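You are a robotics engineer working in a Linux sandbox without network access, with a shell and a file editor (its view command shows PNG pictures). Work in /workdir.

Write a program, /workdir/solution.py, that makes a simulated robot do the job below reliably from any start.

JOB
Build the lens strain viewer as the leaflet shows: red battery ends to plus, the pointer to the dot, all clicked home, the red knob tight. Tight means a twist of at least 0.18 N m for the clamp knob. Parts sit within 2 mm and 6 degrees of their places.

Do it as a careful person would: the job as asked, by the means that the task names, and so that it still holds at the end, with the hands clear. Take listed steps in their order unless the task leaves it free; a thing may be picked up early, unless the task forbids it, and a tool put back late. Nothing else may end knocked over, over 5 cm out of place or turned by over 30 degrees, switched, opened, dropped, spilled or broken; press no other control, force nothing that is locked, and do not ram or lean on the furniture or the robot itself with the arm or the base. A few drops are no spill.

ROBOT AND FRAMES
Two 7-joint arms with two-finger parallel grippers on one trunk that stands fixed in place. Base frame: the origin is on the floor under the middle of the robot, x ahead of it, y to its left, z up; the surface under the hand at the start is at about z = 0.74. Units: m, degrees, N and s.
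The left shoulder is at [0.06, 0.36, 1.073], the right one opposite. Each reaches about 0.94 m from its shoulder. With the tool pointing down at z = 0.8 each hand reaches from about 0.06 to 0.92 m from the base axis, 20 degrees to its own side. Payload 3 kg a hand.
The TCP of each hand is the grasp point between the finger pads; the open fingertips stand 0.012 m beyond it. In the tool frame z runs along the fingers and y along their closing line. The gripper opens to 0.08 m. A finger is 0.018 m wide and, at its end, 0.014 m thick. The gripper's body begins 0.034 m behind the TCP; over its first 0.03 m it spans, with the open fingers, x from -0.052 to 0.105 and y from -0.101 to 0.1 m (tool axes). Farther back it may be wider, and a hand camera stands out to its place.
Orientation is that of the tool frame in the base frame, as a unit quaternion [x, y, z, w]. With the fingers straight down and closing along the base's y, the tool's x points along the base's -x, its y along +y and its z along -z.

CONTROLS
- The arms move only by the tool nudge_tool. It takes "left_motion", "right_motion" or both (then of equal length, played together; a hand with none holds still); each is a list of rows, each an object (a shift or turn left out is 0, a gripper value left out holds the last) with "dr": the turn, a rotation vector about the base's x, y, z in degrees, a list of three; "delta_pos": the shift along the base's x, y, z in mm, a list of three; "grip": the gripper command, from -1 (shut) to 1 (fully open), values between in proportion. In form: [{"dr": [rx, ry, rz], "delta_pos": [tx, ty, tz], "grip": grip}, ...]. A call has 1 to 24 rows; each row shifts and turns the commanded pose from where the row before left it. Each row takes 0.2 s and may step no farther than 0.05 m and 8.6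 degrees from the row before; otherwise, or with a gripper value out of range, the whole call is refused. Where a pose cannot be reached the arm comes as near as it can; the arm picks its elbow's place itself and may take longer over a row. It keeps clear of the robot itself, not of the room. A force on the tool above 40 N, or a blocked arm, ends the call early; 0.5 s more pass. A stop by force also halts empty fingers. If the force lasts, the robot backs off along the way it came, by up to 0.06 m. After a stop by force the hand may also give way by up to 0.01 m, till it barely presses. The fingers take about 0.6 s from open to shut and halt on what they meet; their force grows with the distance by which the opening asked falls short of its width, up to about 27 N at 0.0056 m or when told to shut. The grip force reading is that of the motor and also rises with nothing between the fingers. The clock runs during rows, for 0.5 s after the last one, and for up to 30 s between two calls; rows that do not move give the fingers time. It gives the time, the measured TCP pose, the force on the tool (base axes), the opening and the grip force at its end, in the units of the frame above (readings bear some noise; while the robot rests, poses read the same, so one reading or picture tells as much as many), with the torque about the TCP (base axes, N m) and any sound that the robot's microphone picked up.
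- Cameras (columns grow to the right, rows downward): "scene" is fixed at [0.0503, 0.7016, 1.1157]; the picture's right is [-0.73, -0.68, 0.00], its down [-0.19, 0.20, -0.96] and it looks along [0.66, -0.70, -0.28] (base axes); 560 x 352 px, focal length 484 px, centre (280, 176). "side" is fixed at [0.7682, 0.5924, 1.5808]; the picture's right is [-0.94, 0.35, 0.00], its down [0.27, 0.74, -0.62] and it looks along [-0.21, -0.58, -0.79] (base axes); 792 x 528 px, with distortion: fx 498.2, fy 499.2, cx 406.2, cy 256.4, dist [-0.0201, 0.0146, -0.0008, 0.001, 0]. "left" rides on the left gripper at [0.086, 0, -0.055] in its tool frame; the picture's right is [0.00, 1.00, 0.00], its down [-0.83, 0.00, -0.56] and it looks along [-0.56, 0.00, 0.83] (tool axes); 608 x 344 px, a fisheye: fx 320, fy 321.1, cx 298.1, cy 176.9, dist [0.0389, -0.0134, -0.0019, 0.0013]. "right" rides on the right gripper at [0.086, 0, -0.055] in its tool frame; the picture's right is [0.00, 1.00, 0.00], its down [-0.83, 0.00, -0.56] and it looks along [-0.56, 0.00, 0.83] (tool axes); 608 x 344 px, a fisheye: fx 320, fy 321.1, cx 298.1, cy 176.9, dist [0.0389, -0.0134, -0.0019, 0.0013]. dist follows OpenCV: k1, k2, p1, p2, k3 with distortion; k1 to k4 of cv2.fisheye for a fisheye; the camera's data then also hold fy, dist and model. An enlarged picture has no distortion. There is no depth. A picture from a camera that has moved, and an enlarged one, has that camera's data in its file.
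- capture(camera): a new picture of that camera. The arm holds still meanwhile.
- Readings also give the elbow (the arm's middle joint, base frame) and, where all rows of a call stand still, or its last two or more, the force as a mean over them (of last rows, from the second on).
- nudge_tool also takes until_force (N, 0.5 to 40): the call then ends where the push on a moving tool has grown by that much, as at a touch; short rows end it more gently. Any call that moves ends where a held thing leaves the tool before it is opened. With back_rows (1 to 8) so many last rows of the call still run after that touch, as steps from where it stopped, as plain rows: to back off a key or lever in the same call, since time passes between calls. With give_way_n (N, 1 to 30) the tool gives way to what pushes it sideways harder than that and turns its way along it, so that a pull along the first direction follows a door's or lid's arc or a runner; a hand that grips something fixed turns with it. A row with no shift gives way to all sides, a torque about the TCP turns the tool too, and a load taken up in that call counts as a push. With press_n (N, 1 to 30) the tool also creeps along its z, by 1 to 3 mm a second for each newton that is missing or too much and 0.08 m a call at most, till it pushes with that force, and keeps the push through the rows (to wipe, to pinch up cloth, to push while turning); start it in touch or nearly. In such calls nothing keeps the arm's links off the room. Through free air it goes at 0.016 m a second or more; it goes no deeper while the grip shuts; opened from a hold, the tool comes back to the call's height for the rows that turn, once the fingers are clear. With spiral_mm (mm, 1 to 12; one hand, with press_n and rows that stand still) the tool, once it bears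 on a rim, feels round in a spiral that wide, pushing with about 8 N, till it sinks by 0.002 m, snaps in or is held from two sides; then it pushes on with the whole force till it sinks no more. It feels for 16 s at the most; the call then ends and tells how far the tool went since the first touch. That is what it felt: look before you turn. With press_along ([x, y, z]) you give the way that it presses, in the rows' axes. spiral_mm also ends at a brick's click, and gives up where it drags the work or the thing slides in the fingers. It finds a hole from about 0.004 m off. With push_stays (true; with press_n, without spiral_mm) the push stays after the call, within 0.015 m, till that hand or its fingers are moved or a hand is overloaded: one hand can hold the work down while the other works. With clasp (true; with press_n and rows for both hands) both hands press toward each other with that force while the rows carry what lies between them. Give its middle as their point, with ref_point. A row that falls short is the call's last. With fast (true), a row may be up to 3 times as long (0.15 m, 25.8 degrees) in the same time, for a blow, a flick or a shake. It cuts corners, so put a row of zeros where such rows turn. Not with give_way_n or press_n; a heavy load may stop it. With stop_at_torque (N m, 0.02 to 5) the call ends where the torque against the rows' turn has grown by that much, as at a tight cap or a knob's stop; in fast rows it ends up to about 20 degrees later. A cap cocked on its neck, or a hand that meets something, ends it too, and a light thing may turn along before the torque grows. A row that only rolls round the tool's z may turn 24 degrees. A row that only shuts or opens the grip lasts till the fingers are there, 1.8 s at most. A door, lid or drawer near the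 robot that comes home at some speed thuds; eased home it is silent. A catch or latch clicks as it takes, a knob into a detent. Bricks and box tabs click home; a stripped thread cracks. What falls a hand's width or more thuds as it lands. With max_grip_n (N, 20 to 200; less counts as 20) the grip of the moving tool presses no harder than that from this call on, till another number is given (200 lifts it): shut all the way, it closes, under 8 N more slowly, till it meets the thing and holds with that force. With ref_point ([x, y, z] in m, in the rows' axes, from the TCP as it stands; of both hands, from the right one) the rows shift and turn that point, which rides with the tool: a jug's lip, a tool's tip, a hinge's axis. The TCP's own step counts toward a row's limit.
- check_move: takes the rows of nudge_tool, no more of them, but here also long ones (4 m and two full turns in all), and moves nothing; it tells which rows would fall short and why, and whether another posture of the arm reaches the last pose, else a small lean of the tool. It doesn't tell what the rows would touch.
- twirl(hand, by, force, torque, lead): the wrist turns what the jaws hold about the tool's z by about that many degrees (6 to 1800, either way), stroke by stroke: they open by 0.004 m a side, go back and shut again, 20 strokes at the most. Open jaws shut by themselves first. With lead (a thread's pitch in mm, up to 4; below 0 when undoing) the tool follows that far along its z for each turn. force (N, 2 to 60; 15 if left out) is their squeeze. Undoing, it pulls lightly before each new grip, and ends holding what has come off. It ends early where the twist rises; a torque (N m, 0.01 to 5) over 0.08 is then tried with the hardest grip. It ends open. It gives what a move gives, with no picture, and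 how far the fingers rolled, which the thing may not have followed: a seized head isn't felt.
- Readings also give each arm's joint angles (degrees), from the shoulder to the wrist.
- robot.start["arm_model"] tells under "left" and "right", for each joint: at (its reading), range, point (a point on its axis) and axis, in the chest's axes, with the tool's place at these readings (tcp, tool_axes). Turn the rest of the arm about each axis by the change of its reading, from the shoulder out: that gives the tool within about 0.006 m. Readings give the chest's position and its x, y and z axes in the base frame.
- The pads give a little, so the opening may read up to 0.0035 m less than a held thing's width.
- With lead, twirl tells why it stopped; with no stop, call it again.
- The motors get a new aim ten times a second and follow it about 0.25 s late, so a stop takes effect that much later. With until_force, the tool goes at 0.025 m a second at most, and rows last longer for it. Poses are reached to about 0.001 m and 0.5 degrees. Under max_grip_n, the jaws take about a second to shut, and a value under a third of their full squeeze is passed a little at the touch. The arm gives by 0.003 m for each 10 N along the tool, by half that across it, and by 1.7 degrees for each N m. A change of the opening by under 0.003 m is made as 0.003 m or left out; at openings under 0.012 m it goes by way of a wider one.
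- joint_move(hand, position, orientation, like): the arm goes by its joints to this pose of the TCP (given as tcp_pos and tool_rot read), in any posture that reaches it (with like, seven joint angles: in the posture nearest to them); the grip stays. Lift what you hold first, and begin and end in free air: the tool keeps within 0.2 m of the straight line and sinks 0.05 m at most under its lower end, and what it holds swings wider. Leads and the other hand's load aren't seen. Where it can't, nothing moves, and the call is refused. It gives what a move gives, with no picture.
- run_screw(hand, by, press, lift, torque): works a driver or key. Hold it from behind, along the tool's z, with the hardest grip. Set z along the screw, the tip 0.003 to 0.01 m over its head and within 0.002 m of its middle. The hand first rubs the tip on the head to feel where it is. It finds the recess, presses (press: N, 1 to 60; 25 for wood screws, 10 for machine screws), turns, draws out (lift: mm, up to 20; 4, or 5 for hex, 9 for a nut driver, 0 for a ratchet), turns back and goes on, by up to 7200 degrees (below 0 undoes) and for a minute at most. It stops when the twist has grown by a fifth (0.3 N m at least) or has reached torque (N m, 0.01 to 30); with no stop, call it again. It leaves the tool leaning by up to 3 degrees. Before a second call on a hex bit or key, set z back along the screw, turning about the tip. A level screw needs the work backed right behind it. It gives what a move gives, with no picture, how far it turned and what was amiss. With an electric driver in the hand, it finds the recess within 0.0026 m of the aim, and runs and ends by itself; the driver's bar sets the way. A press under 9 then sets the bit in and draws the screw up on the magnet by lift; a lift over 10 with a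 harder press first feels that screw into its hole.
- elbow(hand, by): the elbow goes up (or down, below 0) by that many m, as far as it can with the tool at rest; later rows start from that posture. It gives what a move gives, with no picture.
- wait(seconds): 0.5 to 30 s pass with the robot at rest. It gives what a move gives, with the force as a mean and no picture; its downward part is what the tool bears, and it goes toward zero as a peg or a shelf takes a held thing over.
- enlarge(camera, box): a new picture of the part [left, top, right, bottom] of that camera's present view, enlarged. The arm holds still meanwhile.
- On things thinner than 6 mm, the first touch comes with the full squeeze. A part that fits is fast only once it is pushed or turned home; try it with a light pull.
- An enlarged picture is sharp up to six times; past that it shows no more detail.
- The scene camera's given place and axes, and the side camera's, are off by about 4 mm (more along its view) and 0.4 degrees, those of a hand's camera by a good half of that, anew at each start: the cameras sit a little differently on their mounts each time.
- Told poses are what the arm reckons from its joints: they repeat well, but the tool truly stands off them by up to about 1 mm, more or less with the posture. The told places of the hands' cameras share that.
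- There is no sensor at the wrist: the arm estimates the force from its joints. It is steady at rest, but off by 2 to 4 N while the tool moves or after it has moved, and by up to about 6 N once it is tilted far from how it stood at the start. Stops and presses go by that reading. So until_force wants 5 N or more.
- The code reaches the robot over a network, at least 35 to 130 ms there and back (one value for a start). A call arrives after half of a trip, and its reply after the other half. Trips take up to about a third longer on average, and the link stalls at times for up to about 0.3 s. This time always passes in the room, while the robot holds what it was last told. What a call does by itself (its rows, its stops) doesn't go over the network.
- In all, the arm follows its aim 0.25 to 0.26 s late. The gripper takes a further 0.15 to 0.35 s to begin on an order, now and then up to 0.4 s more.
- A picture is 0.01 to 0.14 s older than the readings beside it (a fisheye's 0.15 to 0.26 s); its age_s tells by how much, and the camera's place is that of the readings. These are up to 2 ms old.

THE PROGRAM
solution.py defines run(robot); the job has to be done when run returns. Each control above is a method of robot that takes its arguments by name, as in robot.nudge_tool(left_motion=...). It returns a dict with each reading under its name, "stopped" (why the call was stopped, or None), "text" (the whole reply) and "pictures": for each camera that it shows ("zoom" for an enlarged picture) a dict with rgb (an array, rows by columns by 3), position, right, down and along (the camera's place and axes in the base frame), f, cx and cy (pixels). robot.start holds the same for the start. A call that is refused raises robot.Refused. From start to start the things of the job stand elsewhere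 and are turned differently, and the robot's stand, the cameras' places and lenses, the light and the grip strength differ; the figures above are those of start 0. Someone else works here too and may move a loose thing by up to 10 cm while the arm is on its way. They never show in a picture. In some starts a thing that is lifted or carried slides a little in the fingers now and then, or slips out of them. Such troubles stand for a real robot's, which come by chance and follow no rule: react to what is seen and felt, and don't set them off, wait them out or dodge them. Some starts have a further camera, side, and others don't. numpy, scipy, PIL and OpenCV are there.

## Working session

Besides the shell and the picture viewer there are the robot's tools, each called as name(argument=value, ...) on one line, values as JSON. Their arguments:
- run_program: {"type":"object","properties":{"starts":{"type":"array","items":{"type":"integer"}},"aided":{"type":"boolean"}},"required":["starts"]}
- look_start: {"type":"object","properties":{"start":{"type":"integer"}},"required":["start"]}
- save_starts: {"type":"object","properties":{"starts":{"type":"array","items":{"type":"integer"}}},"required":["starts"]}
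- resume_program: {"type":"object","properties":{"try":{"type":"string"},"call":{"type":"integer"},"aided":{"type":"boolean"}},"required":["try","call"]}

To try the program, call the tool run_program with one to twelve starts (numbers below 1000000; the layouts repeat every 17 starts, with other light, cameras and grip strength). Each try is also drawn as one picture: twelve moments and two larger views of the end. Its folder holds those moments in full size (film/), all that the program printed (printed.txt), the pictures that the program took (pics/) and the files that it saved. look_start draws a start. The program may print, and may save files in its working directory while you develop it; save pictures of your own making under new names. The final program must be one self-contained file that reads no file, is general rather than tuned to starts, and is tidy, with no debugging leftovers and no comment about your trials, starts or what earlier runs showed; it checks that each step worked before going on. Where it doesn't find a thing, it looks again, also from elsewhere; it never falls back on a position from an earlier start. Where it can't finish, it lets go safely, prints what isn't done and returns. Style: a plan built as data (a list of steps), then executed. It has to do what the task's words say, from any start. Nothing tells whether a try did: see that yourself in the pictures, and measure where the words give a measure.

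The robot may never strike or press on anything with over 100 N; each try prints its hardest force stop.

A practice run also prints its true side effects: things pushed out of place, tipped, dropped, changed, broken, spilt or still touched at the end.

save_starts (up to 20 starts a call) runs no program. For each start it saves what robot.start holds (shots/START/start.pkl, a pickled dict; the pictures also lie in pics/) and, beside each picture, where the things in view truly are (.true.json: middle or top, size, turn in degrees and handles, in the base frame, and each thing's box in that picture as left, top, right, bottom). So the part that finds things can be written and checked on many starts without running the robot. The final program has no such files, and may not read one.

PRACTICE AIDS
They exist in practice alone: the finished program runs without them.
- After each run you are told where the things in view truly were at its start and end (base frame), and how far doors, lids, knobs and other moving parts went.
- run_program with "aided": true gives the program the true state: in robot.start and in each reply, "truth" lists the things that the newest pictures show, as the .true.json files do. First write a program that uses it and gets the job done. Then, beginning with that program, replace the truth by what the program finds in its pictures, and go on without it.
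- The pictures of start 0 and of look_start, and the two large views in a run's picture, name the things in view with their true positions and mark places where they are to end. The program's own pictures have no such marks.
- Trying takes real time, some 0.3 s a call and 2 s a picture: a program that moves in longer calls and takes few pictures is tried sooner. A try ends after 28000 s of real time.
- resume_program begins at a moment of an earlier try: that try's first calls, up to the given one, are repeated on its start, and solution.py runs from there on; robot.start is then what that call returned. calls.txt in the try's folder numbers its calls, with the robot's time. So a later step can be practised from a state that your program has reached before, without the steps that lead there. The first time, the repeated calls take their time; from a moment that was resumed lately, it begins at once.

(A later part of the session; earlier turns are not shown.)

run_program(starts=[288,289,290,291,292,293])

```text
start 288: the program ran to its end; ended at 1053 s after 635 calls; force stops 0; side effects: none; picture: runs/085_start288/film.png
truly, at the start (base frame, m): diffuser cup middle [0.685, -0.373, 0.766], turned 72.0 degrees; teal filter ring middle [0.542, -0.146, 0.758], turned -68.0 degrees; filter arm middle [0.648, 0.316, 0.771], turned -92.0 degrees; yellow filter ring middle [0.543, -0.289, 0.761], turned 55.0 degrees; eyepiece middle [0.608, -0.382, 0.766], turned -123.0 degrees; battery middle [0.548, 0.188, 0.759], turned -11.0 degrees; battery middle [0.467, 0.23, 0.759], turned 159.0 degrees; battery cover middle [0.566, 0.368, 0.761], turned 89.0 degrees; lamp module middle [0.754, -0.27, 0.753], turned -52.0 degrees; square column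 middle [0.639, 0.194, 0.821], turned -92.0 degrees; clamp knob middle [0.465, -0.206, 0.753], turned 127.0 degrees; dimmer knob middle [0.462, -0.273, 0.753], turned -158.0 degrees; left strain viewer parts board middle [0.572, 0.277, 0.755], turned -92.0 degrees; right strain viewer parts board middle [0.599, -0.275, 0.75], turned -90.0 degrees; viewer housing middle [0.629, 0.005, 0.764], turned -90.0 degrees; strain viewer leaflet middle [0.939, -0.064, 0.873], turned -75.0 degrees
truly, at the end (base frame, m): diffuser cup middle [0.659, 0.007, 0.792], turned 71.0 degrees; teal filter ring middle [0.659, 0.007, 0.804], turned -115.0 degrees; filter arm middle [0.658, 0.034, 0.87], turned -89.0 degrees; yellow filter ring middle [0.659, 0.006, 0.87], turned 62.0 degrees; eyepiece middle [0.659, 0.006, 0.886], turned -121.0 degrees; battery middle [0.59, 0.034, 0.766], turned -89.0 degrees; battery middle [0.591, -0.023, 0.766], turned -89.0 degrees; battery cover middle [0.591, 0.005, 0.783], turned 91.0 degrees; lamp module middle [0.659, 0.006, 0.79], turned -89.0 degrees; square column middle [0.658, 0.074, 0.829], turned -179.0 degrees; clamp knob middle [0.658, 0.074, 0.89], turned -1.0 degrees; dimmer knob middle [0.662, -0.06, 0.786], turned -90.0 degrees
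battery 1: built in
battery 2: built in
cover: built in
dimmer knob: built in
lamp: built in
diffuser cup: built in
teal ring: built in
column: built in
filter arm: built in
clamp knob: built in
yellow ring: built in
eyepiece: built in

start 289: the program ran to its end; ended at 1107 s after 655 calls; force stops 0; side effects: none; picture: runs/085_start289/film.png
truly, at the start (base frame, m): diffuser cup middle [0.573, -0.337, 0.766], turned 91.0 degrees; teal filter ring middle [0.618, -0.41, 0.757], turned 25.0 degrees; filter arm middle [0.724, 0.327, 0.771], turned -90.0 degrees; yellow filter ring middle [0.768, -0.153, 0.757], turned -171.0 degrees; eyepiece middle [0.738, -0.425, 0.762], turned 6.0 degrees; battery middle [0.496, 0.246, 0.747], turned -68.0 degrees; battery middle [0.527, 0.183, 0.759], turned -126.0 degrees; battery cover middle [0.625, 0.266, 0.761], turned 72.0 degrees; lamp module middle [0.814, -0.254, 0.751], turned -55.0 degrees; square column middle [0.719, 0.205, 0.821], turned -90.0 degrees; clamp knob middle [0.673, -0.139, 0.75], turned 157.0 degrees; dimmer knob middle [0.643, -0.341, 0.76], turned -157.0 degrees; right strain viewer parts board middle [0.645, -0.278, 0.75], turned -85.0 degrees; left strain viewer parts board middle [0.649, 0.285, 0.755], turned -90.0 degrees; viewer housing middle [0.679, 0.005, 0.764], turned -90.0 degrees
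truly, at the end (base frame, m): diffuser cup middle [0.71, 0.004, 0.792], turned 96.0 degrees; teal filter ring middle [0.71, 0.004, 0.804], turned -23.0 degrees; filter arm middle [0.71, 0.031, 0.87], turned -91.0 degrees; yellow filter ring middle [0.71, 0.004, 0.87], turned -146.0 degrees; eyepiece middle [0.71, 0.004, 0.886], turned -23.0 degrees; battery middle [0.642, 0.033, 0.766], turned -91.0 degrees; battery middle [0.641, -0.024, 0.766], turned -91.0 degrees; battery cover middle [0.642, 0.005, 0.783], turned 89.0 degrees; lamp module middle [0.71, 0.004, 0.791], turned 89.0 degrees; square column middle [0.711, 0.071, 0.829], turned -1.0 degrees; clamp knob middle [0.711, 0.071, 0.89], turned 107.0 degrees; dimmer knob middle [0.71, -0.063, 0.786], turned -95.0 degrees
battery 1: built in
battery 2: built in
cover: built in
dimmer knob: the fingers did not close on it as planned
dimmer knob: built in
lamp: built in
diffuser cup: built in
teal ring: built in
column: built in
filter arm: built in
clamp knob: built in
yellow ring: built in
eyepiece: built in

start 290: the program ran to its end; ended at 1674 s after 894 calls; force stops 0; side effects: none; picture: runs/085_start290/film.png
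truly, at the start (base frame, m): diffuser cup middle [0.459, -0.328, 0.761], turned -111.0 degrees; teal filter ring middle [0.566, -0.407, 0.756], turned -48.0 degrees; filter arm middle [0.674, 0.327, 0.771], turned -90.0 degrees; yellow filter ring middle [0.476, -0.198, 0.761], turned 21.0 degrees; eyepiece middle [0.672, -0.314, 0.766], turned 33.0 degrees; battery middle [0.661, 0.478, 0.747], turned -167.0 degrees; battery middle [0.612, 0.119, 0.747], turned -52.0 degrees; battery cover middle [0.468, 0.42, 0.757], turned -167.0 degrees; lamp module middle [0.663, -0.472, 0.751], turned -85.0 degrees; square column middle [0.669, 0.205, 0.821], turned -90.0 degrees; clamp knob middle [0.599, -0.171, 0.759], turned -160.0 degrees; dimmer knob middle [0.542, -0.212, 0.76], turned 66.0 degrees; right strain viewer parts board middle [0.599, -0.275, 0.75], turned -90.0 degrees; left strain viewer parts board middle [0.599, 0.285, 0.755], turned -90.0 degrees; viewer housing middle [0.629, 0.005, 0.764], turned -90.0 degrees; strain viewer leaflet middle [0.902, -0.014, 0.873], turned -102.0 degrees
truly, at the end (base frame, m): diffuser cup middle [0.659, 0.006, 0.792], turned -66.0 degrees; teal filter ring middle [0.66, 0.005, 0.804], turned -94.0 degrees; filter arm middle [0.659, 0.033, 0.87], turned -90.0 degrees; yellow filter ring middle [0.659, 0.006, 0.87], turned 21.0 degrees; eyepiece middle [0.658, 0.006, 0.886], turned 39.0 degrees; battery middle [0.591, 0.034, 0.766], turned -90.0 degrees; battery middle [0.591, -0.023, 0.766], turned -90.0 degrees; battery cover middle [0.591, 0.005, 0.783], turned 91.0 degrees; lamp module middle [0.659, 0.006, 0.79], turned 90.0 degrees; square column middle [0.659, 0.074, 0.829], turned -90.0 degrees; clamp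 knob middle [0.659, 0.074, 0.89], turned -175.0 degrees; dimmer knob middle [0.661, -0.06, 0.786], turned -90.0 degrees
battery 1: built in
battery 2: it is no longer where it was
battery 2: built in
cover: no hand can get at it
cover: built in
dimmer knob: built in
lamp: built in
diffuser cup: built in
teal ring: built in
column: built in
filter arm: built in
clamp knob: built in
yellow ring: built in
eyepiece: built in

start 291: the program ran to its end; ended at 1032 s after 593 calls; force stops 1, the hardest at 40 N; side effects: none; picture: runs/085_start291/film.png
truly, at the start (base frame, m): diffuser cup middle [0.484, -0.28, 0.766], turned -83.0 degrees; teal filter ring middle [0.684, -0.302, 0.758], turned 110.0 degrees; filter arm middle [0.629, 0.385, 0.771], turned -81.0 degrees; yellow filter ring middle [0.466, -0.152, 0.758], turned -170.0 degrees; eyepiece middle [0.559, -0.331, 0.766], turned -139.0 degrees; battery middle [0.468, 0.324, 0.759], turned -6.0 degrees; battery middle [0.502, 0.216, 0.759], turned 44.0 degrees; battery cover middle [0.528, 0.452, 0.761], turned 84.0 degrees; lamp module middle [0.72, -0.161, 0.763], turned -149.0 degrees; square column middle [0.642, 0.264, 0.821], turned -81.0 degrees; clamp knob middle [0.638, -0.119, 0.759], turned -112.0 degrees; dimmer knob middle [0.543, -0.122, 0.76], turned 76.0 degrees; right strain viewer parts board middle [0.588, -0.221, 0.75], turned -101.0 degrees; left strain viewer parts board middle [0.561, 0.332, 0.755], turned -81.0 degrees; viewer housing middle [0.629, 0.055, 0.764], turned -90.0 degrees; strain viewer leaflet middle [0.915, 0.104, 0.873], turned -72.0 degrees
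truly, at the end (base frame, m): diffuser cup middle [0.659, 0.055, 0.792], turned -90.0 degrees; teal filter ring middle [0.659, 0.055, 0.804], turned 108.0 degrees; filter arm middle [0.659, 0.082, 0.87], turned -90.0 degrees; yellow filter ring middle [0.659, 0.056, 0.87], turned 64.0 degrees; eyepiece middle [0.66, 0.056, 0.886], turned -139.0 degrees; battery middle [0.591, 0.084, 0.766], turned -90.0 degrees; battery middle [0.591, 0.026, 0.767], turned -91.0 degrees; battery cover middle [0.591, 0.055, 0.783], turned 90.0 degrees; lamp module middle [0.659, 0.055, 0.79], turned -90.0 degrees; square column middle [0.659, 0.123, 0.829], turned 0.0 degrees; clamp knob middle [0.659, 0.123, 0.89], turned -118.0 degrees; dimmer knob middle [0.661, -0.011, 0.786], turned -90.0 degrees
battery 1: built in
battery 2: built in
cover: built in
dimmer knob: built in
lamp: it is no longer where it was
lamp: built in
diffuser cup: built in
teal ring: built in
column: built in
filter arm: built in
clamp knob: built in
yellow ring: built in
eyepiece: built in

start 292: the program ran to its end; ended at 1401 s after 799 calls; force stops 0; side effects: none; picture: runs/085_start292/film.png
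truly, at the start (base frame, m): diffuser cup middle [0.503, -0.243, 0.766], turned 7.0 degrees; teal filter ring middle [0.527, -0.356, 0.756], turned 130.0 degrees; filter arm middle [0.556, 0.378, 0.771], turned -88.0 degrees; yellow filter ring middle [0.44, -0.348, 0.761], turned -22.0 degrees; eyepiece middle [0.462, -0.138, 0.766], turned 30.0 degrees; battery middle [0.681, 0.227, 0.747], turned -77.0 degrees; battery middle [0.543, 0.159, 0.747], turned 164.0 degrees; battery cover middle [0.45, 0.398, 0.761], turned 63.0 degrees; lamp module middle [0.575, -0.049, 0.751], turned 64.0 degrees; square column middle [0.556, 0.256, 0.821], turned -88.0 degrees; clamp knob middle [0.366, -0.291, 0.753], turned 108.0 degrees; dimmer knob middle [0.555, -0.188, 0.76], turned 24.0 degrees; left strain viewer parts board middle [0.482, 0.333, 0.755], turned -88.0 degrees; right strain viewer parts board middle [0.499, -0.225, 0.75], turned -90.0 degrees; strain viewer leaflet middle [0.83, 0.136, 0.873], turned -76.0 degrees; viewer housing middle [0.529, 0.055, 0.764], turned -90.0 degrees
truly, at the end (base frame, m): diffuser cup middle [0.56, 0.056, 0.792], turned 3.0 degrees; teal filter ring middle [0.56, 0.056, 0.804], turned 82.0 degrees; filter arm middle [0.56, 0.083, 0.87], turned -90.0 degrees; yellow filter ring middle [0.561, 0.057, 0.87], turned -22.0 degrees; eyepiece middle [0.56, 0.056, 0.886], turned -91.0 degrees; battery middle [0.491, 0.027, 0.767], turned -90.0 degrees; battery middle [0.492, 0.085, 0.767], turned -90.0 degrees; battery cover middle [0.492, 0.056, 0.783], turned 90.0 degrees; square column middle [0.56, 0.124, 0.829], turned 0.0 degrees; clamp knob middle [0.56, 0.124, 0.89], turned 147.0 degrees; dimmer knob middle [0.561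, -0.01, 0.786], turned -90.0 degrees
battery 1: built in
battery 2: built in
cover: built in
dimmer knob: built in
lamp: built in
diffuser cup: built in
teal ring: built in
column: built in
filter arm: the left arm was stopped: stopped in row 3 (left hand): the held thing left the tool; the commanded pose is now the measured one
filter arm: built in
clamp knob: built in
yellow ring: built in
eyepiece: the right arm was stopped: stopped (right hand): the held thing left the tool; the commanded pose is now the measured one
eyepiece: built in

start 293: the program ran to its end; ended at 1050 s after 609 calls; force stops 0; side effects: none; picture: runs/085_start293/film.png
truly, at the start (base frame, m): diffuser cup middle [0.491, -0.305, 0.766], turned 104.0 degrees; teal filter ring middle [0.474, -0.387, 0.757], turned 112.0 degrees; filter arm middle [0.626, 0.254, 0.771], turned -86.0 degrees; yellow filter ring middle [0.472, -0.21, 0.756], turned 108.0 degrees; eyepiece middle [0.649, -0.453, 0.766], turned 77.0 degrees; battery middle [0.518, 0.325, 0.759], turned -168.0 degrees; battery middle [0.516, 0.271, 0.759], turned -151.0 degrees; battery cover middle [0.513, 0.11, 0.761], turned -156.0 degrees; lamp module middle [0.61, -0.381, 0.763], turned 51.0 degrees; square column middle [0.63, 0.132, 0.821], turned -86.0 degrees; clamp knob middle [0.705, -0.256, 0.759], turned 59.0 degrees; dimmer knob middle [0.705, -0.186, 0.752], turned -3.0 degrees; right strain viewer parts board middle [0.605, -0.333, 0.75], turned -91.0 degrees; left strain viewer parts board middle [0.554, 0.207, 0.755], turned -86.0 degrees; viewer housing middle [0.629, -0.045, 0.764], turned -90.0 degrees
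truly, at the end (base frame, m): diffuser cup middle [0.658, -0.043, 0.792], turned 105.0 degrees; teal filter ring middle [0.659, -0.044, 0.804], turned 161.0 degrees; filter arm middle [0.659, -0.016, 0.87], turned -90.0 degrees; yellow filter ring middle [0.659, -0.043, 0.87], turned 0.0 degrees; eyepiece middle [0.658, -0.043, 0.886], turned 78.0 degrees; battery middle [0.591, -0.015, 0.766], turned -90.0 degrees; battery middle [0.59, -0.072, 0.766], turned -90.0 degrees; battery cover middle [0.59, -0.044, 0.783], turned 90.0 degrees; lamp module middle [0.658, -0.044, 0.79], turned 90.0 degrees; square column middle [0.659, 0.024, 0.829], turned 0.0 degrees; clamp knob middle [0.659, 0.024, 0.89], turned 60.0 degrees; dimmer knob middle [0.66, -0.11, 0.786], turned -90.0 degrees
battery 1: built in
battery 2: built in
cover: built in
dimmer knob: built in
lamp: built in
diffuser cup: built in
teal ring: built in
column: built in
filter arm: built in
clamp knob: built in
yellow ring: built in
eyepiece: built in
```

```bash
cd /workdir; cmp solution.py dev/old/solution_085.py && echo same; ls runs | tail -7; cat dev/lp.py; cat dev/mont.py | head -20; ls runs/085_start292/pics/*.png | wc -l
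```

```text
same
084_start283
085_start288
085_start289
085_start290
085_start291
085_start292
085_start293
"""list pictures of a clean run: python dev/lp.py RUN first last"""
import json,glob,sys,numpy as np
for f in sorted(glob.glob('/workdir/runs/%s/pics/*zoom.json'%sys.argv[1]),key=lambda f:int(f.split('/')[-1].split('_')[0])):
    n=int(f.split('/')[-1].split('_')[0])
    if int(sys.argv[2])<=n<=int(sys.argv[3]):
        j=json.load(open(f)); print(n,*np.round(np.array(j['position'])*1000).astype(int),'f%d'%j['f'],end=' | ')
print()
import cv2,numpy as np,sys
def mont(files,out,cols=3,size=500,rot=False,label=True):
    ims=[]
    for f in files:
        im=cv2.imread(f) if isinstance(f,str) else f
        if rot: im=im[::-1,::-1]
        s=size/max(im.shape[:2]); im=cv2.resize(im,None,fx=s,fy=s,interpolation=cv2.INTER_AREA if s<1 else cv2.INTER_CUBIC)
        ims.append(im)
        if label and isinstance(f,str): cv2.putText(im,f.split('/')[-1][:-4],(3,14),0,0.45,(0,255,255),1)
    H=max(i.shape[0] for i in ims); W=max(i.shape[1] for i in ims)
    rows=(len(ims)+cols-1)//cols
    o=np.zeros((rows*H,cols*W,3),np.uint8)
    for k,im in enumerate(ims): o[k//cols*H:k//cols*H+im.shape[0],k%cols*W:k%cols*W+im.shape[1]]=im
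    cv2.imwrite(out,o)
if __name__=='__main__':
    mont(sys.argv[4:],sys.argv[1],int(sys.argv[2]),abs(int(sys.argv[3])),rot=int(sys.argv[3])<0)
151
```

View /workdir/runs/085_start292/film.png

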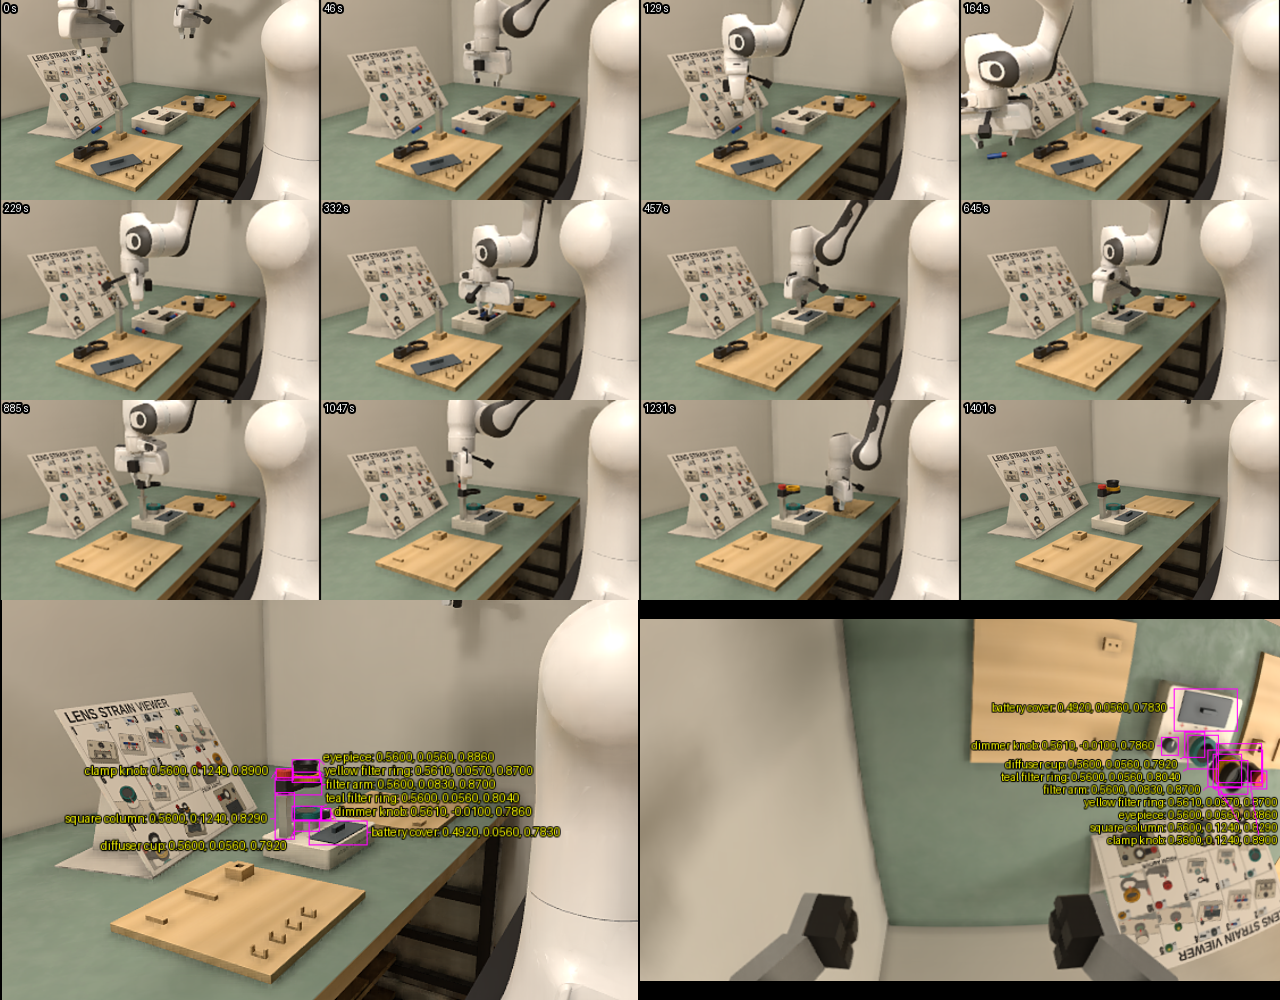

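```bash
cd /workdir && n=$(awk '$4=="enlarge" && $2>635 && $2<715 {print $1}' runs/085_start292/calls.txt); echo $n; python dev/mont.py pics/a.png 5 300 $(for i in $n; do printf "runs/085_start292/pics/%03d_zoom.png " $i; done)
```

```text
411 416 419 423 434 437 438 445 448 451 456[ WARN:0@0.033] global loadsave.cpp:275 findDecoder imread_('runs/085_start292/pics/419_zoom.png'): can't open/read file: check file path/integrity
Traceback (most recent call last):
  File "/workdir/dev/mont.py", line 16, in <module>
    mont(sys.argv[4:],sys.argv[1],int(sys.argv[2]),abs(int(sys.argv[3])),rot=int(sys.argv[3])<0)
    ~~~~^^^^^^^^^^^^^^^^^^^^^^^^^^^^^^^^^^^^^^^^^^^^^^^^^^^^^^^^^^^^^^^^^^^^^^^^^^^^^^^^^^^^^^^^
  File "/workdir/dev/mont.py", line 7, in mont
    s=size/max(im.shape[:2]); im=cv2.resize(im,None,fx=s,fy=s,interpolation=cv2.INTER_AREA if s<1 else cv2.INTER_CUBIC)
               ^^^^^^^^
AttributeError: 'NoneType' object has no attribute 'shape'
```

View /workdir/pics/a.png

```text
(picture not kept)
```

```bash
cd /workdir && f=$(ls runs/085_start292/pics/*_zoom.png | awk -F'[/_]' '$5>=385 && $5<=440'); echo $f | wc -w; python dev/mont.py pics/a.png 5 280 $f; sed -n 405,425p runs/085_start292/calls.txt | tr '\n' ';'
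```

```text
7
405 645.2 s nudge_tool;406 646.5 s nudge_tool;407 647.7 s nudge_tool;408 648.9 s nudge_tool;409 650.0 s nudge_tool;410 652.0 s nudge_tool;411 652.1 s enlarge;412 654.8 s joint_move;413 655.5 s nudge_tool;414 657.6 s joint_move;415 658.4 s nudge_tool;416 658.5 s enlarge;417 662.1 s joint_move;418 662.8 s nudge_tool;419 662.9 s enlarge;420 664.5 s nudge_tool;421 668.4 s joint_move;422 669.2 s nudge_tool;423 669.2 s enlarge;424 670.1 s nudge_tool;425 670.9 s nudge_tool;
```

View /workdir/pics/a.png

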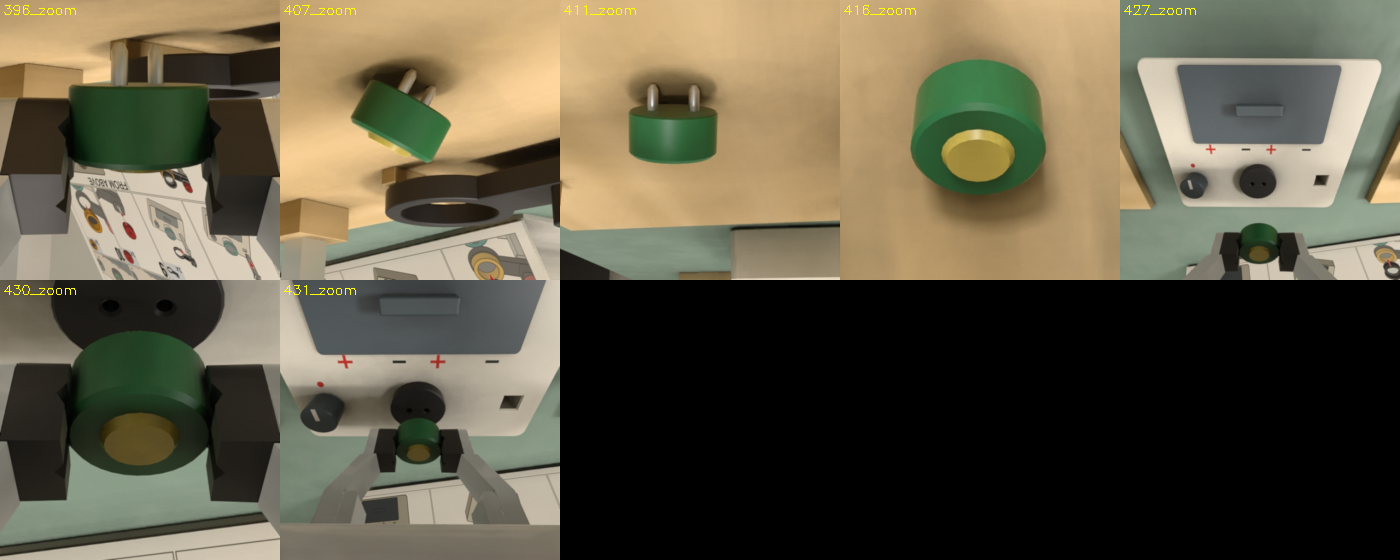

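```bash
cd /workdir && f=$(ls runs/085_start292/pics/*_zoom.png | awk -F'[/_]' '$5>=441 && $5<=475'); python dev/mont.py pics/a.png 4 280 $f; cmp solution.py dev/old/solution_085.py && echo same
```

```text
same
```

View /workdir/pics/a.png

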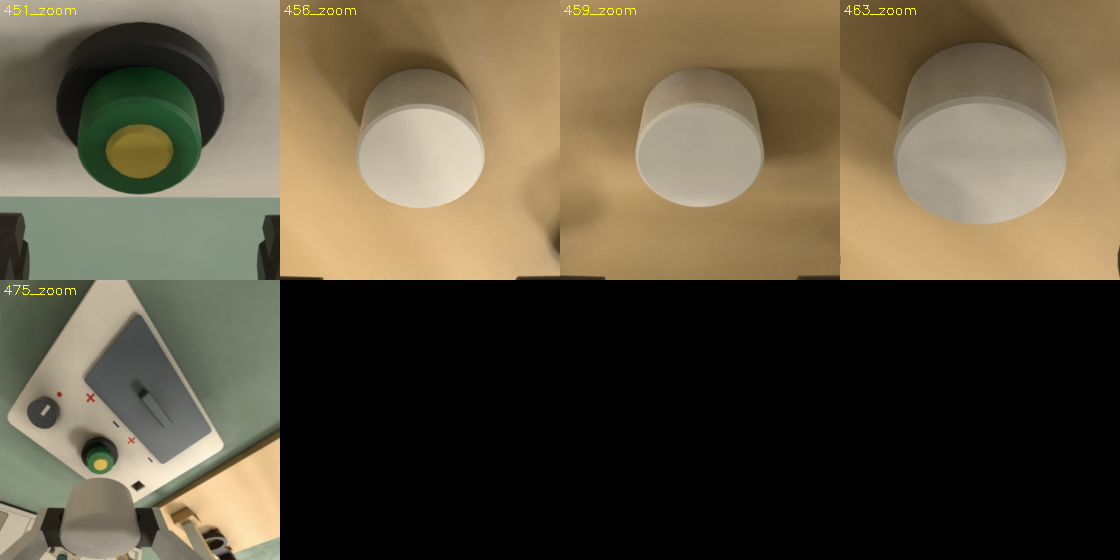

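run_program(starts=[294,295,296,297,298,299])

```text
start 294: the program ran to its end; ended at 1066 s after 605 calls; force stops 0; side effects: none; picture: runs/086_start294/film.png
truly, at the start (base frame, m): diffuser cup middle [0.637, -0.341, 0.766], turned 43.0 degrees; teal filter ring middle [0.482, -0.317, 0.758], turned 75.0 degrees; filter arm middle [0.602, 0.416, 0.771], turned -85.0 degrees; yellow filter ring middle [0.669, -0.214, 0.761], turned -155.0 degrees; eyepiece middle [0.535, -0.221, 0.766], turned 80.0 degrees; battery middle [0.509, 0.149, 0.747], turned 37.0 degrees; battery middle [0.362, 0.401, 0.747], turned -139.0 degrees; battery cover middle [0.529, 0.314, 0.761], turned -91.0 degrees; lamp module middle [0.527, -0.11, 0.763], turned -58.0 degrees; square column middle [0.608, 0.294, 0.821], turned -85.0 degrees; clamp knob middle [0.462, -0.155, 0.759], turned 92.0 degrees; dimmer knob middle [0.433, -0.112, 0.752], turned 83.0 degrees; right strain viewer parts board middle [0.567, -0.219, 0.75], turned -96.0 degrees; strain viewer leaflet middle [0.836, -0.067, 0.873], turned -95.0 degrees; left strain viewer parts board middle [0.531, 0.368, 0.755], turned -85.0 degrees; viewer housing middle [0.579, 0.055, 0.764], turned -90.0 degrees
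truly, at the end (base frame, m): diffuser cup middle [0.609, 0.057, 0.792], turned 46.0 degrees; teal filter ring middle [0.609, 0.057, 0.804], turned 119.0 degrees; filter arm middle [0.609, 0.083, 0.87], turned -90.0 degrees; yellow filter ring middle [0.609, 0.057, 0.87], turned -149.0 degrees; eyepiece middle [0.609, 0.057, 0.886], turned 80.0 degrees; battery middle [0.54, 0.085, 0.766], turned -90.0 degrees; battery middle [0.54, 0.028, 0.766], turned -90.0 degrees; battery cover middle [0.54, 0.056, 0.783], turned -90.0 degrees; lamp module middle [0.608, 0.056, 0.79], turned -90.0 degrees; square column middle [0.609, 0.124, 0.829], turned 0.0 degrees; clamp knob middle [0.609, 0.124, 0.89], turned 87.0 degrees; dimmer knob middle [0.61, -0.01, 0.786], turned -91.0 degrees
battery 1: built in
battery 2: built in
cover: built in
dimmer knob: built in
lamp: built in
diffuser cup: built in
teal ring: built in
column: built in
filter arm: built in
clamp knob: built in
yellow ring: built in
eyepiece: built in

start 295: the program ran to its end; ended at 1100 s after 639 calls; force stops 0; side effects: none; picture: runs/086_start295/film.png
truly, at the start (base frame, m): diffuser cup middle [0.524, -0.209, 0.766], turned -120.0 degrees; teal filter ring middle [0.491, -0.329, 0.758], turned 85.0 degrees; filter arm middle [0.657, 0.412, 0.771], turned -83.0 degrees; yellow filter ring middle [0.713, -0.174, 0.757], turned -49.0 degrees; eyepiece middle [0.6, -0.32, 0.766], turned -87.0 degrees; battery middle [0.54, 0.376, 0.759], turned 134.0 degrees; battery middle [0.79, 0.368, 0.747], turned -48.0 degrees; battery cover middle [0.514, 0.236, 0.761], turned 172.0 degrees; lamp module middle [0.514, -0.122, 0.762], turned -93.0 degrees; square column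 middle [0.666, 0.29, 0.821], turned -83.0 degrees; clamp knob middle [0.64, -0.256, 0.759], turned -125.0 degrees; dimmer knob middle [0.59, -0.084, 0.752], turned -3.0 degrees; right strain viewer parts board middle [0.575, -0.226, 0.75], turned -93.0 degrees; left strain viewer parts board middle [0.588, 0.361, 0.755], turned -83.0 degrees; viewer housing middle [0.629, 0.055, 0.764], turned -90.0 degrees; strain viewer leaflet middle [0.919, 0.011, 0.873], turned -97.0 degrees
truly, at the end (base frame, m): diffuser cup middle [0.659, 0.054, 0.792], turned -116.0 degrees; teal filter ring middle [0.659, 0.054, 0.804], turned 86.0 degrees; filter arm middle [0.659, 0.081, 0.87], turned -91.0 degrees; yellow filter ring middle [0.659, 0.054, 0.87], turned 1.0 degrees; eyepiece middle [0.66, 0.055, 0.886], turned -87.0 degrees; battery middle [0.591, 0.083, 0.767], turned -90.0 degrees; battery middle [0.591, 0.025, 0.766], turned -91.0 degrees; battery cover middle [0.591, 0.054, 0.783], turned 90.0 degrees; lamp module middle [0.659, 0.054, 0.79], turned -90.0 degrees; square column middle [0.66, 0.122, 0.829], turned -1.0 degrees; clamp knob middle [0.66, 0.122, 0.89], turned -132.0 degrees; dimmer knob middle [0.661, -0.012, 0.786], turned -90.0 degrees
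battery 1: it is no longer where it was
battery 1: built in
battery 2: built in
cover: built in
dimmer knob: built in
lamp: built in
diffuser cup: built in
teal ring: built in
column: built in
filter arm: built in
clamp knob: built in
yellow ring: built in
eyepiece: built in

start 296: the program ran to its end; ended at 1075 s after 612 calls; force stops 0; side effects: none; picture: runs/086_start296/film.png
truly, at the start (base frame, m): diffuser cup middle [0.492, -0.413, 0.761], turned -90.0 degrees; teal filter ring middle [0.581, -0.393, 0.758], turned 117.0 degrees; filter arm middle [0.615, 0.323, 0.771], turned -95.0 degrees; yellow filter ring middle [0.567, -0.309, 0.761], turned 123.0 degrees; eyepiece middle [0.662, -0.388, 0.766], turned 97.0 degrees; battery middle [0.442, 0.17, 0.759], turned 34.0 degrees; battery middle [0.69, 0.249, 0.747], turned -98.0 degrees; battery cover middle [0.521, 0.297, 0.761], turned 110.0 degrees; lamp module middle [0.41, -0.154, 0.751], turned 137.0 degrees; square column middle [0.6, 0.202, 0.821], turned -95.0 degrees; clamp knob middle [0.528, -0.215, 0.759], turned -147.0 degrees; dimmer knob middle [0.677, -0.259, 0.76], turned 134.0 degrees; right strain viewer parts board middle [0.57, -0.27, 0.75], turned -88.0 degrees; left strain viewer parts board middle [0.537, 0.287, 0.755], turned -95.0 degrees; viewer housing middle [0.579, 0.005, 0.764], turned -90.0 degrees; strain viewer leaflet middle [0.885, 0.078, 0.873], turned -97.0 degrees
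truly, at the end (base frame, m): diffuser cup middle [0.609, 0.006, 0.792], turned -136.0 degrees; teal filter ring middle [0.61, 0.006, 0.804], turned 118.0 degrees; filter arm middle [0.609, 0.033, 0.87], turned -89.0 degrees; yellow filter ring middle [0.61, 0.006, 0.87], turned 121.0 degrees; eyepiece middle [0.61, 0.006, 0.886], turned 98.0 degrees; battery middle [0.541, -0.023, 0.767], turned -90.0 degrees; battery middle [0.54, 0.034, 0.767], turned -89.0 degrees; battery cover middle [0.541, 0.005, 0.783], turned 90.0 degrees; lamp module middle [0.609, 0.006, 0.79], turned -90.0 degrees; square column middle [0.608, 0.074, 0.829], turned -89.0 degrees; clamp knob middle [0.608, 0.074, 0.89], turned -134.0 degrees; dimmer knob middle [0.611, -0.06, 0.786], turned -89.0 degrees
battery 1: built in
battery 2: built in
cover: built in
dimmer knob: built in
lamp: built in
diffuser cup: built in
teal ring: built in
column: built in
filter arm: built in
clamp knob: built in
yellow ring: built in
eyepiece: built in

start 297: the program ran to its end; ended at 1131 s after 651 calls; force stops 0; side effects: none; picture: runs/086_start297/film.png
truly, at the start (base frame, m): diffuser cup middle [0.5, -0.228, 0.766], turned -151.0 degrees; teal filter ring middle [0.678, -0.387, 0.758], turned 148.0 degrees; filter arm middle [0.654, 0.303, 0.771], turned -90.0 degrees; yellow filter ring middle [0.496, -0.342, 0.761], turned 0.0 degrees; eyepiece middle [0.593, -0.37, 0.766], turned 167.0 degrees; battery middle [0.517, 0.164, 0.759], turned -41.0 degrees; battery middle [0.596, 0.18, 0.759], turned -66.0 degrees; battery cover middle [0.563, 0.311, 0.761], turned -90.0 degrees; lamp module middle [0.771, -0.21, 0.751], turned -159.0 degrees; square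 column middle [0.649, 0.181, 0.821], turned -90.0 degrees; clamp knob middle [0.602, -0.265, 0.759], turned -118.0 degrees; dimmer knob middle [0.668, -0.254, 0.76], turned -24.0 degrees; right strain viewer parts board middle [0.595, -0.279, 0.75], turned -93.0 degrees; left strain viewer parts board middle [0.579, 0.261, 0.755], turned -90.0 degrees; viewer housing middle [0.629, 0.005, 0.764], turned -90.0 degrees
truly, at the end (base frame, m): diffuser cup middle [0.659, 0.006, 0.792], turned -150.0 degrees; teal filter ring middle [0.659, 0.006, 0.804], turned 146.0 degrees; filter arm middle [0.659, 0.033, 0.87], turned -90.0 degrees; yellow filter ring middle [0.659, 0.006, 0.87], turned 1.0 degrees; eyepiece middle [0.659, 0.006, 0.886], turned 169.0 degrees; battery middle [0.591, -0.024, 0.767], turned -90.0 degrees; battery middle [0.591, 0.034, 0.766], turned -89.0 degrees; battery cover middle [0.591, 0.005, 0.783], turned -89.0 degrees; lamp module middle [0.659, 0.005, 0.79], turned 90.0 degrees; square column middle [0.658, 0.073, 0.829], turned -180.0 degrees; clamp knob middle [0.658, 0.073, 0.89], turned -110.0 degrees; dimmer knob middle [0.661, -0.061, 0.786], turned -90.0 degrees
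battery 1: it is no longer where it was
battery 1: built in
battery 2: built in
cover: built in
dimmer knob: built in
lamp: built in
diffuser cup: built in
teal ring: built in
column: built in
filter arm: built in
clamp knob: built in
yellow ring: built in
eyepiece: built in

start 298: the program ran to its end; ended at 894 s after 506 calls; force stops 0; side effects: none; picture: runs/086_start298/film.png
truly, at the start (base frame, m): diffuser cup middle [0.436, -0.214, 0.766], turned -91.0 degrees; teal filter ring middle [0.454, -0.339, 0.758], turned -135.0 degrees; filter arm middle [0.617, 0.314, 0.771], turned -92.0 degrees; yellow filter ring middle [0.55, -0.387, 0.758], turned -177.0 degrees; eyepiece middle [0.576, -0.187, 0.766], turned -7.0 degrees; battery middle [0.421, 0.364, 0.759], turned 147.0 degrees; battery middle [0.516, 0.182, 0.759], turned -178.0 degrees; battery cover middle [0.526, 0.273, 0.761], turned -101.0 degrees; lamp module middle [0.654, -0.35, 0.763], turned 135.0 degrees; square column middle [0.608, 0.192, 0.821], turned -92.0 degrees; clamp knob middle [0.502, -0.193, 0.759], turned 171.0 degrees; dimmer knob middle [0.651, -0.213, 0.76], turned -105.0 degrees; left strain viewer parts board middle [0.541, 0.274, 0.755], turned -92.0 degrees; viewer housing middle [0.579, 0.005, 0.764], turned -90.0 degrees; right strain viewer parts board middle [0.55, -0.254, 0.75], turned -91.0 degrees
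truly, at the end (base frame, m): diffuser cup middle [0.609, 0.006, 0.792], turned -94.0 degrees; teal filter ring middle [0.609, 0.006, 0.804], turned -141.0 degrees; filter arm middle [0.609, 0.033, 0.87], turned -90.0 degrees; yellow filter ring middle [0.609, 0.006, 0.87], turned 140.0 degrees; eyepiece middle [0.609, 0.005, 0.886], turned -1.0 degrees; battery middle [0.541, -0.023, 0.766], turned -91.0 degrees; battery middle [0.541, 0.034, 0.766], turned -90.0 degrees; battery cover middle [0.541, 0.006, 0.783], turned -90.0 degrees; lamp module middle [0.609, 0.006, 0.79], turned 90.0 degrees; square column middle [0.609, 0.073, 0.829], turned -90.0 degrees; clamp knob middle [0.609, 0.073, 0.89], turned -160.0 degrees; dimmer knob middle [0.611, -0.06, 0.786], turned -90.0 degrees
battery 1: built in
battery 2: built in
cover: built in
dimmer knob: built in
lamp: built in
diffuser cup: built in
teal ring: built in
column: built in
filter arm: built in
clamp knob: built in
yellow ring: built in
eyepiece: built in

start 299: the program ran to its end; ended at 1262 s after 731 calls; force stops 0; side effects: none; picture: runs/086_start299/film.png
truly, at the start (base frame, m): diffuser cup middle [0.358, -0.37, 0.76], turned 88.0 degrees; teal filter ring middle [0.38, -0.442, 0.758], turned 70.0 degrees; filter arm middle [0.561, 0.255, 0.771], turned -92.0 degrees; yellow filter ring middle [0.621, -0.404, 0.761], turned 4.0 degrees; eyepiece middle [0.521, -0.413, 0.766], turned -16.0 degrees; battery middle [0.378, 0.18, 0.759], turned 43.0 degrees; battery middle [0.461, 0.093, 0.759], turned 147.0 degrees; battery cover middle [0.472, 0.266, 0.761], turned -92.0 degrees; lamp module middle [0.487, -0.199, 0.753], turned 31.0 degrees; square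 column middle [0.553, 0.134, 0.821], turned -92.0 degrees; clamp knob middle [0.405, -0.242, 0.75], turned 4.0 degrees; dimmer knob middle [0.485, -0.504, 0.76], turned 60.0 degrees; right strain viewer parts board middle [0.503, -0.381, 0.75], turned -91.0 degrees; left strain viewer parts board middle [0.485, 0.216, 0.755], turned -92.0 degrees; strain viewer leaflet middle [0.813, -0.085, 0.873], turned -75.0 degrees; viewer housing middle [0.529, -0.095, 0.764], turned -90.0 degrees
truly, at the end (base frame, m): diffuser cup middle [0.559, -0.094, 0.792], turned -94.0 degrees; teal filter ring middle [0.559, -0.095, 0.804], turned 70.0 degrees; filter arm middle [0.559, -0.067, 0.87], turned -90.0 degrees; yellow filter ring middle [0.559, -0.094, 0.87], turned 1.0 degrees; eyepiece middle [0.559, -0.095, 0.886], turned -16.0 degrees; battery middle [0.491, -0.066, 0.766], turned -90.0 degrees; battery middle [0.491, -0.123, 0.767], turned -90.0 degrees; battery cover middle [0.491, -0.095, 0.783], turned -90.0 degrees; lamp module middle [0.559, -0.094, 0.79], turned -90.0 degrees; square column middle [0.559, -0.027, 0.829], turned -90.0 degrees; clamp knob middle [0.559, -0.027, 0.89], turned -37.0 degrees; dimmer knob middle [0.561, -0.161, 0.786], turned -90.0 degrees
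battery 1: built in
battery 2: built in
cover: built in
dimmer knob: built in
lamp: built in
diffuser cup: it is no longer where it was
diffuser cup: built in
teal ring: built in
column: built in
filter arm: built in
clamp knob: built in
yellow ring: built in
eyepiece: built in
```

```bash
cd /workdir; cmp solution.py dev/old/solution_085.py && echo same
```

```text
same
```

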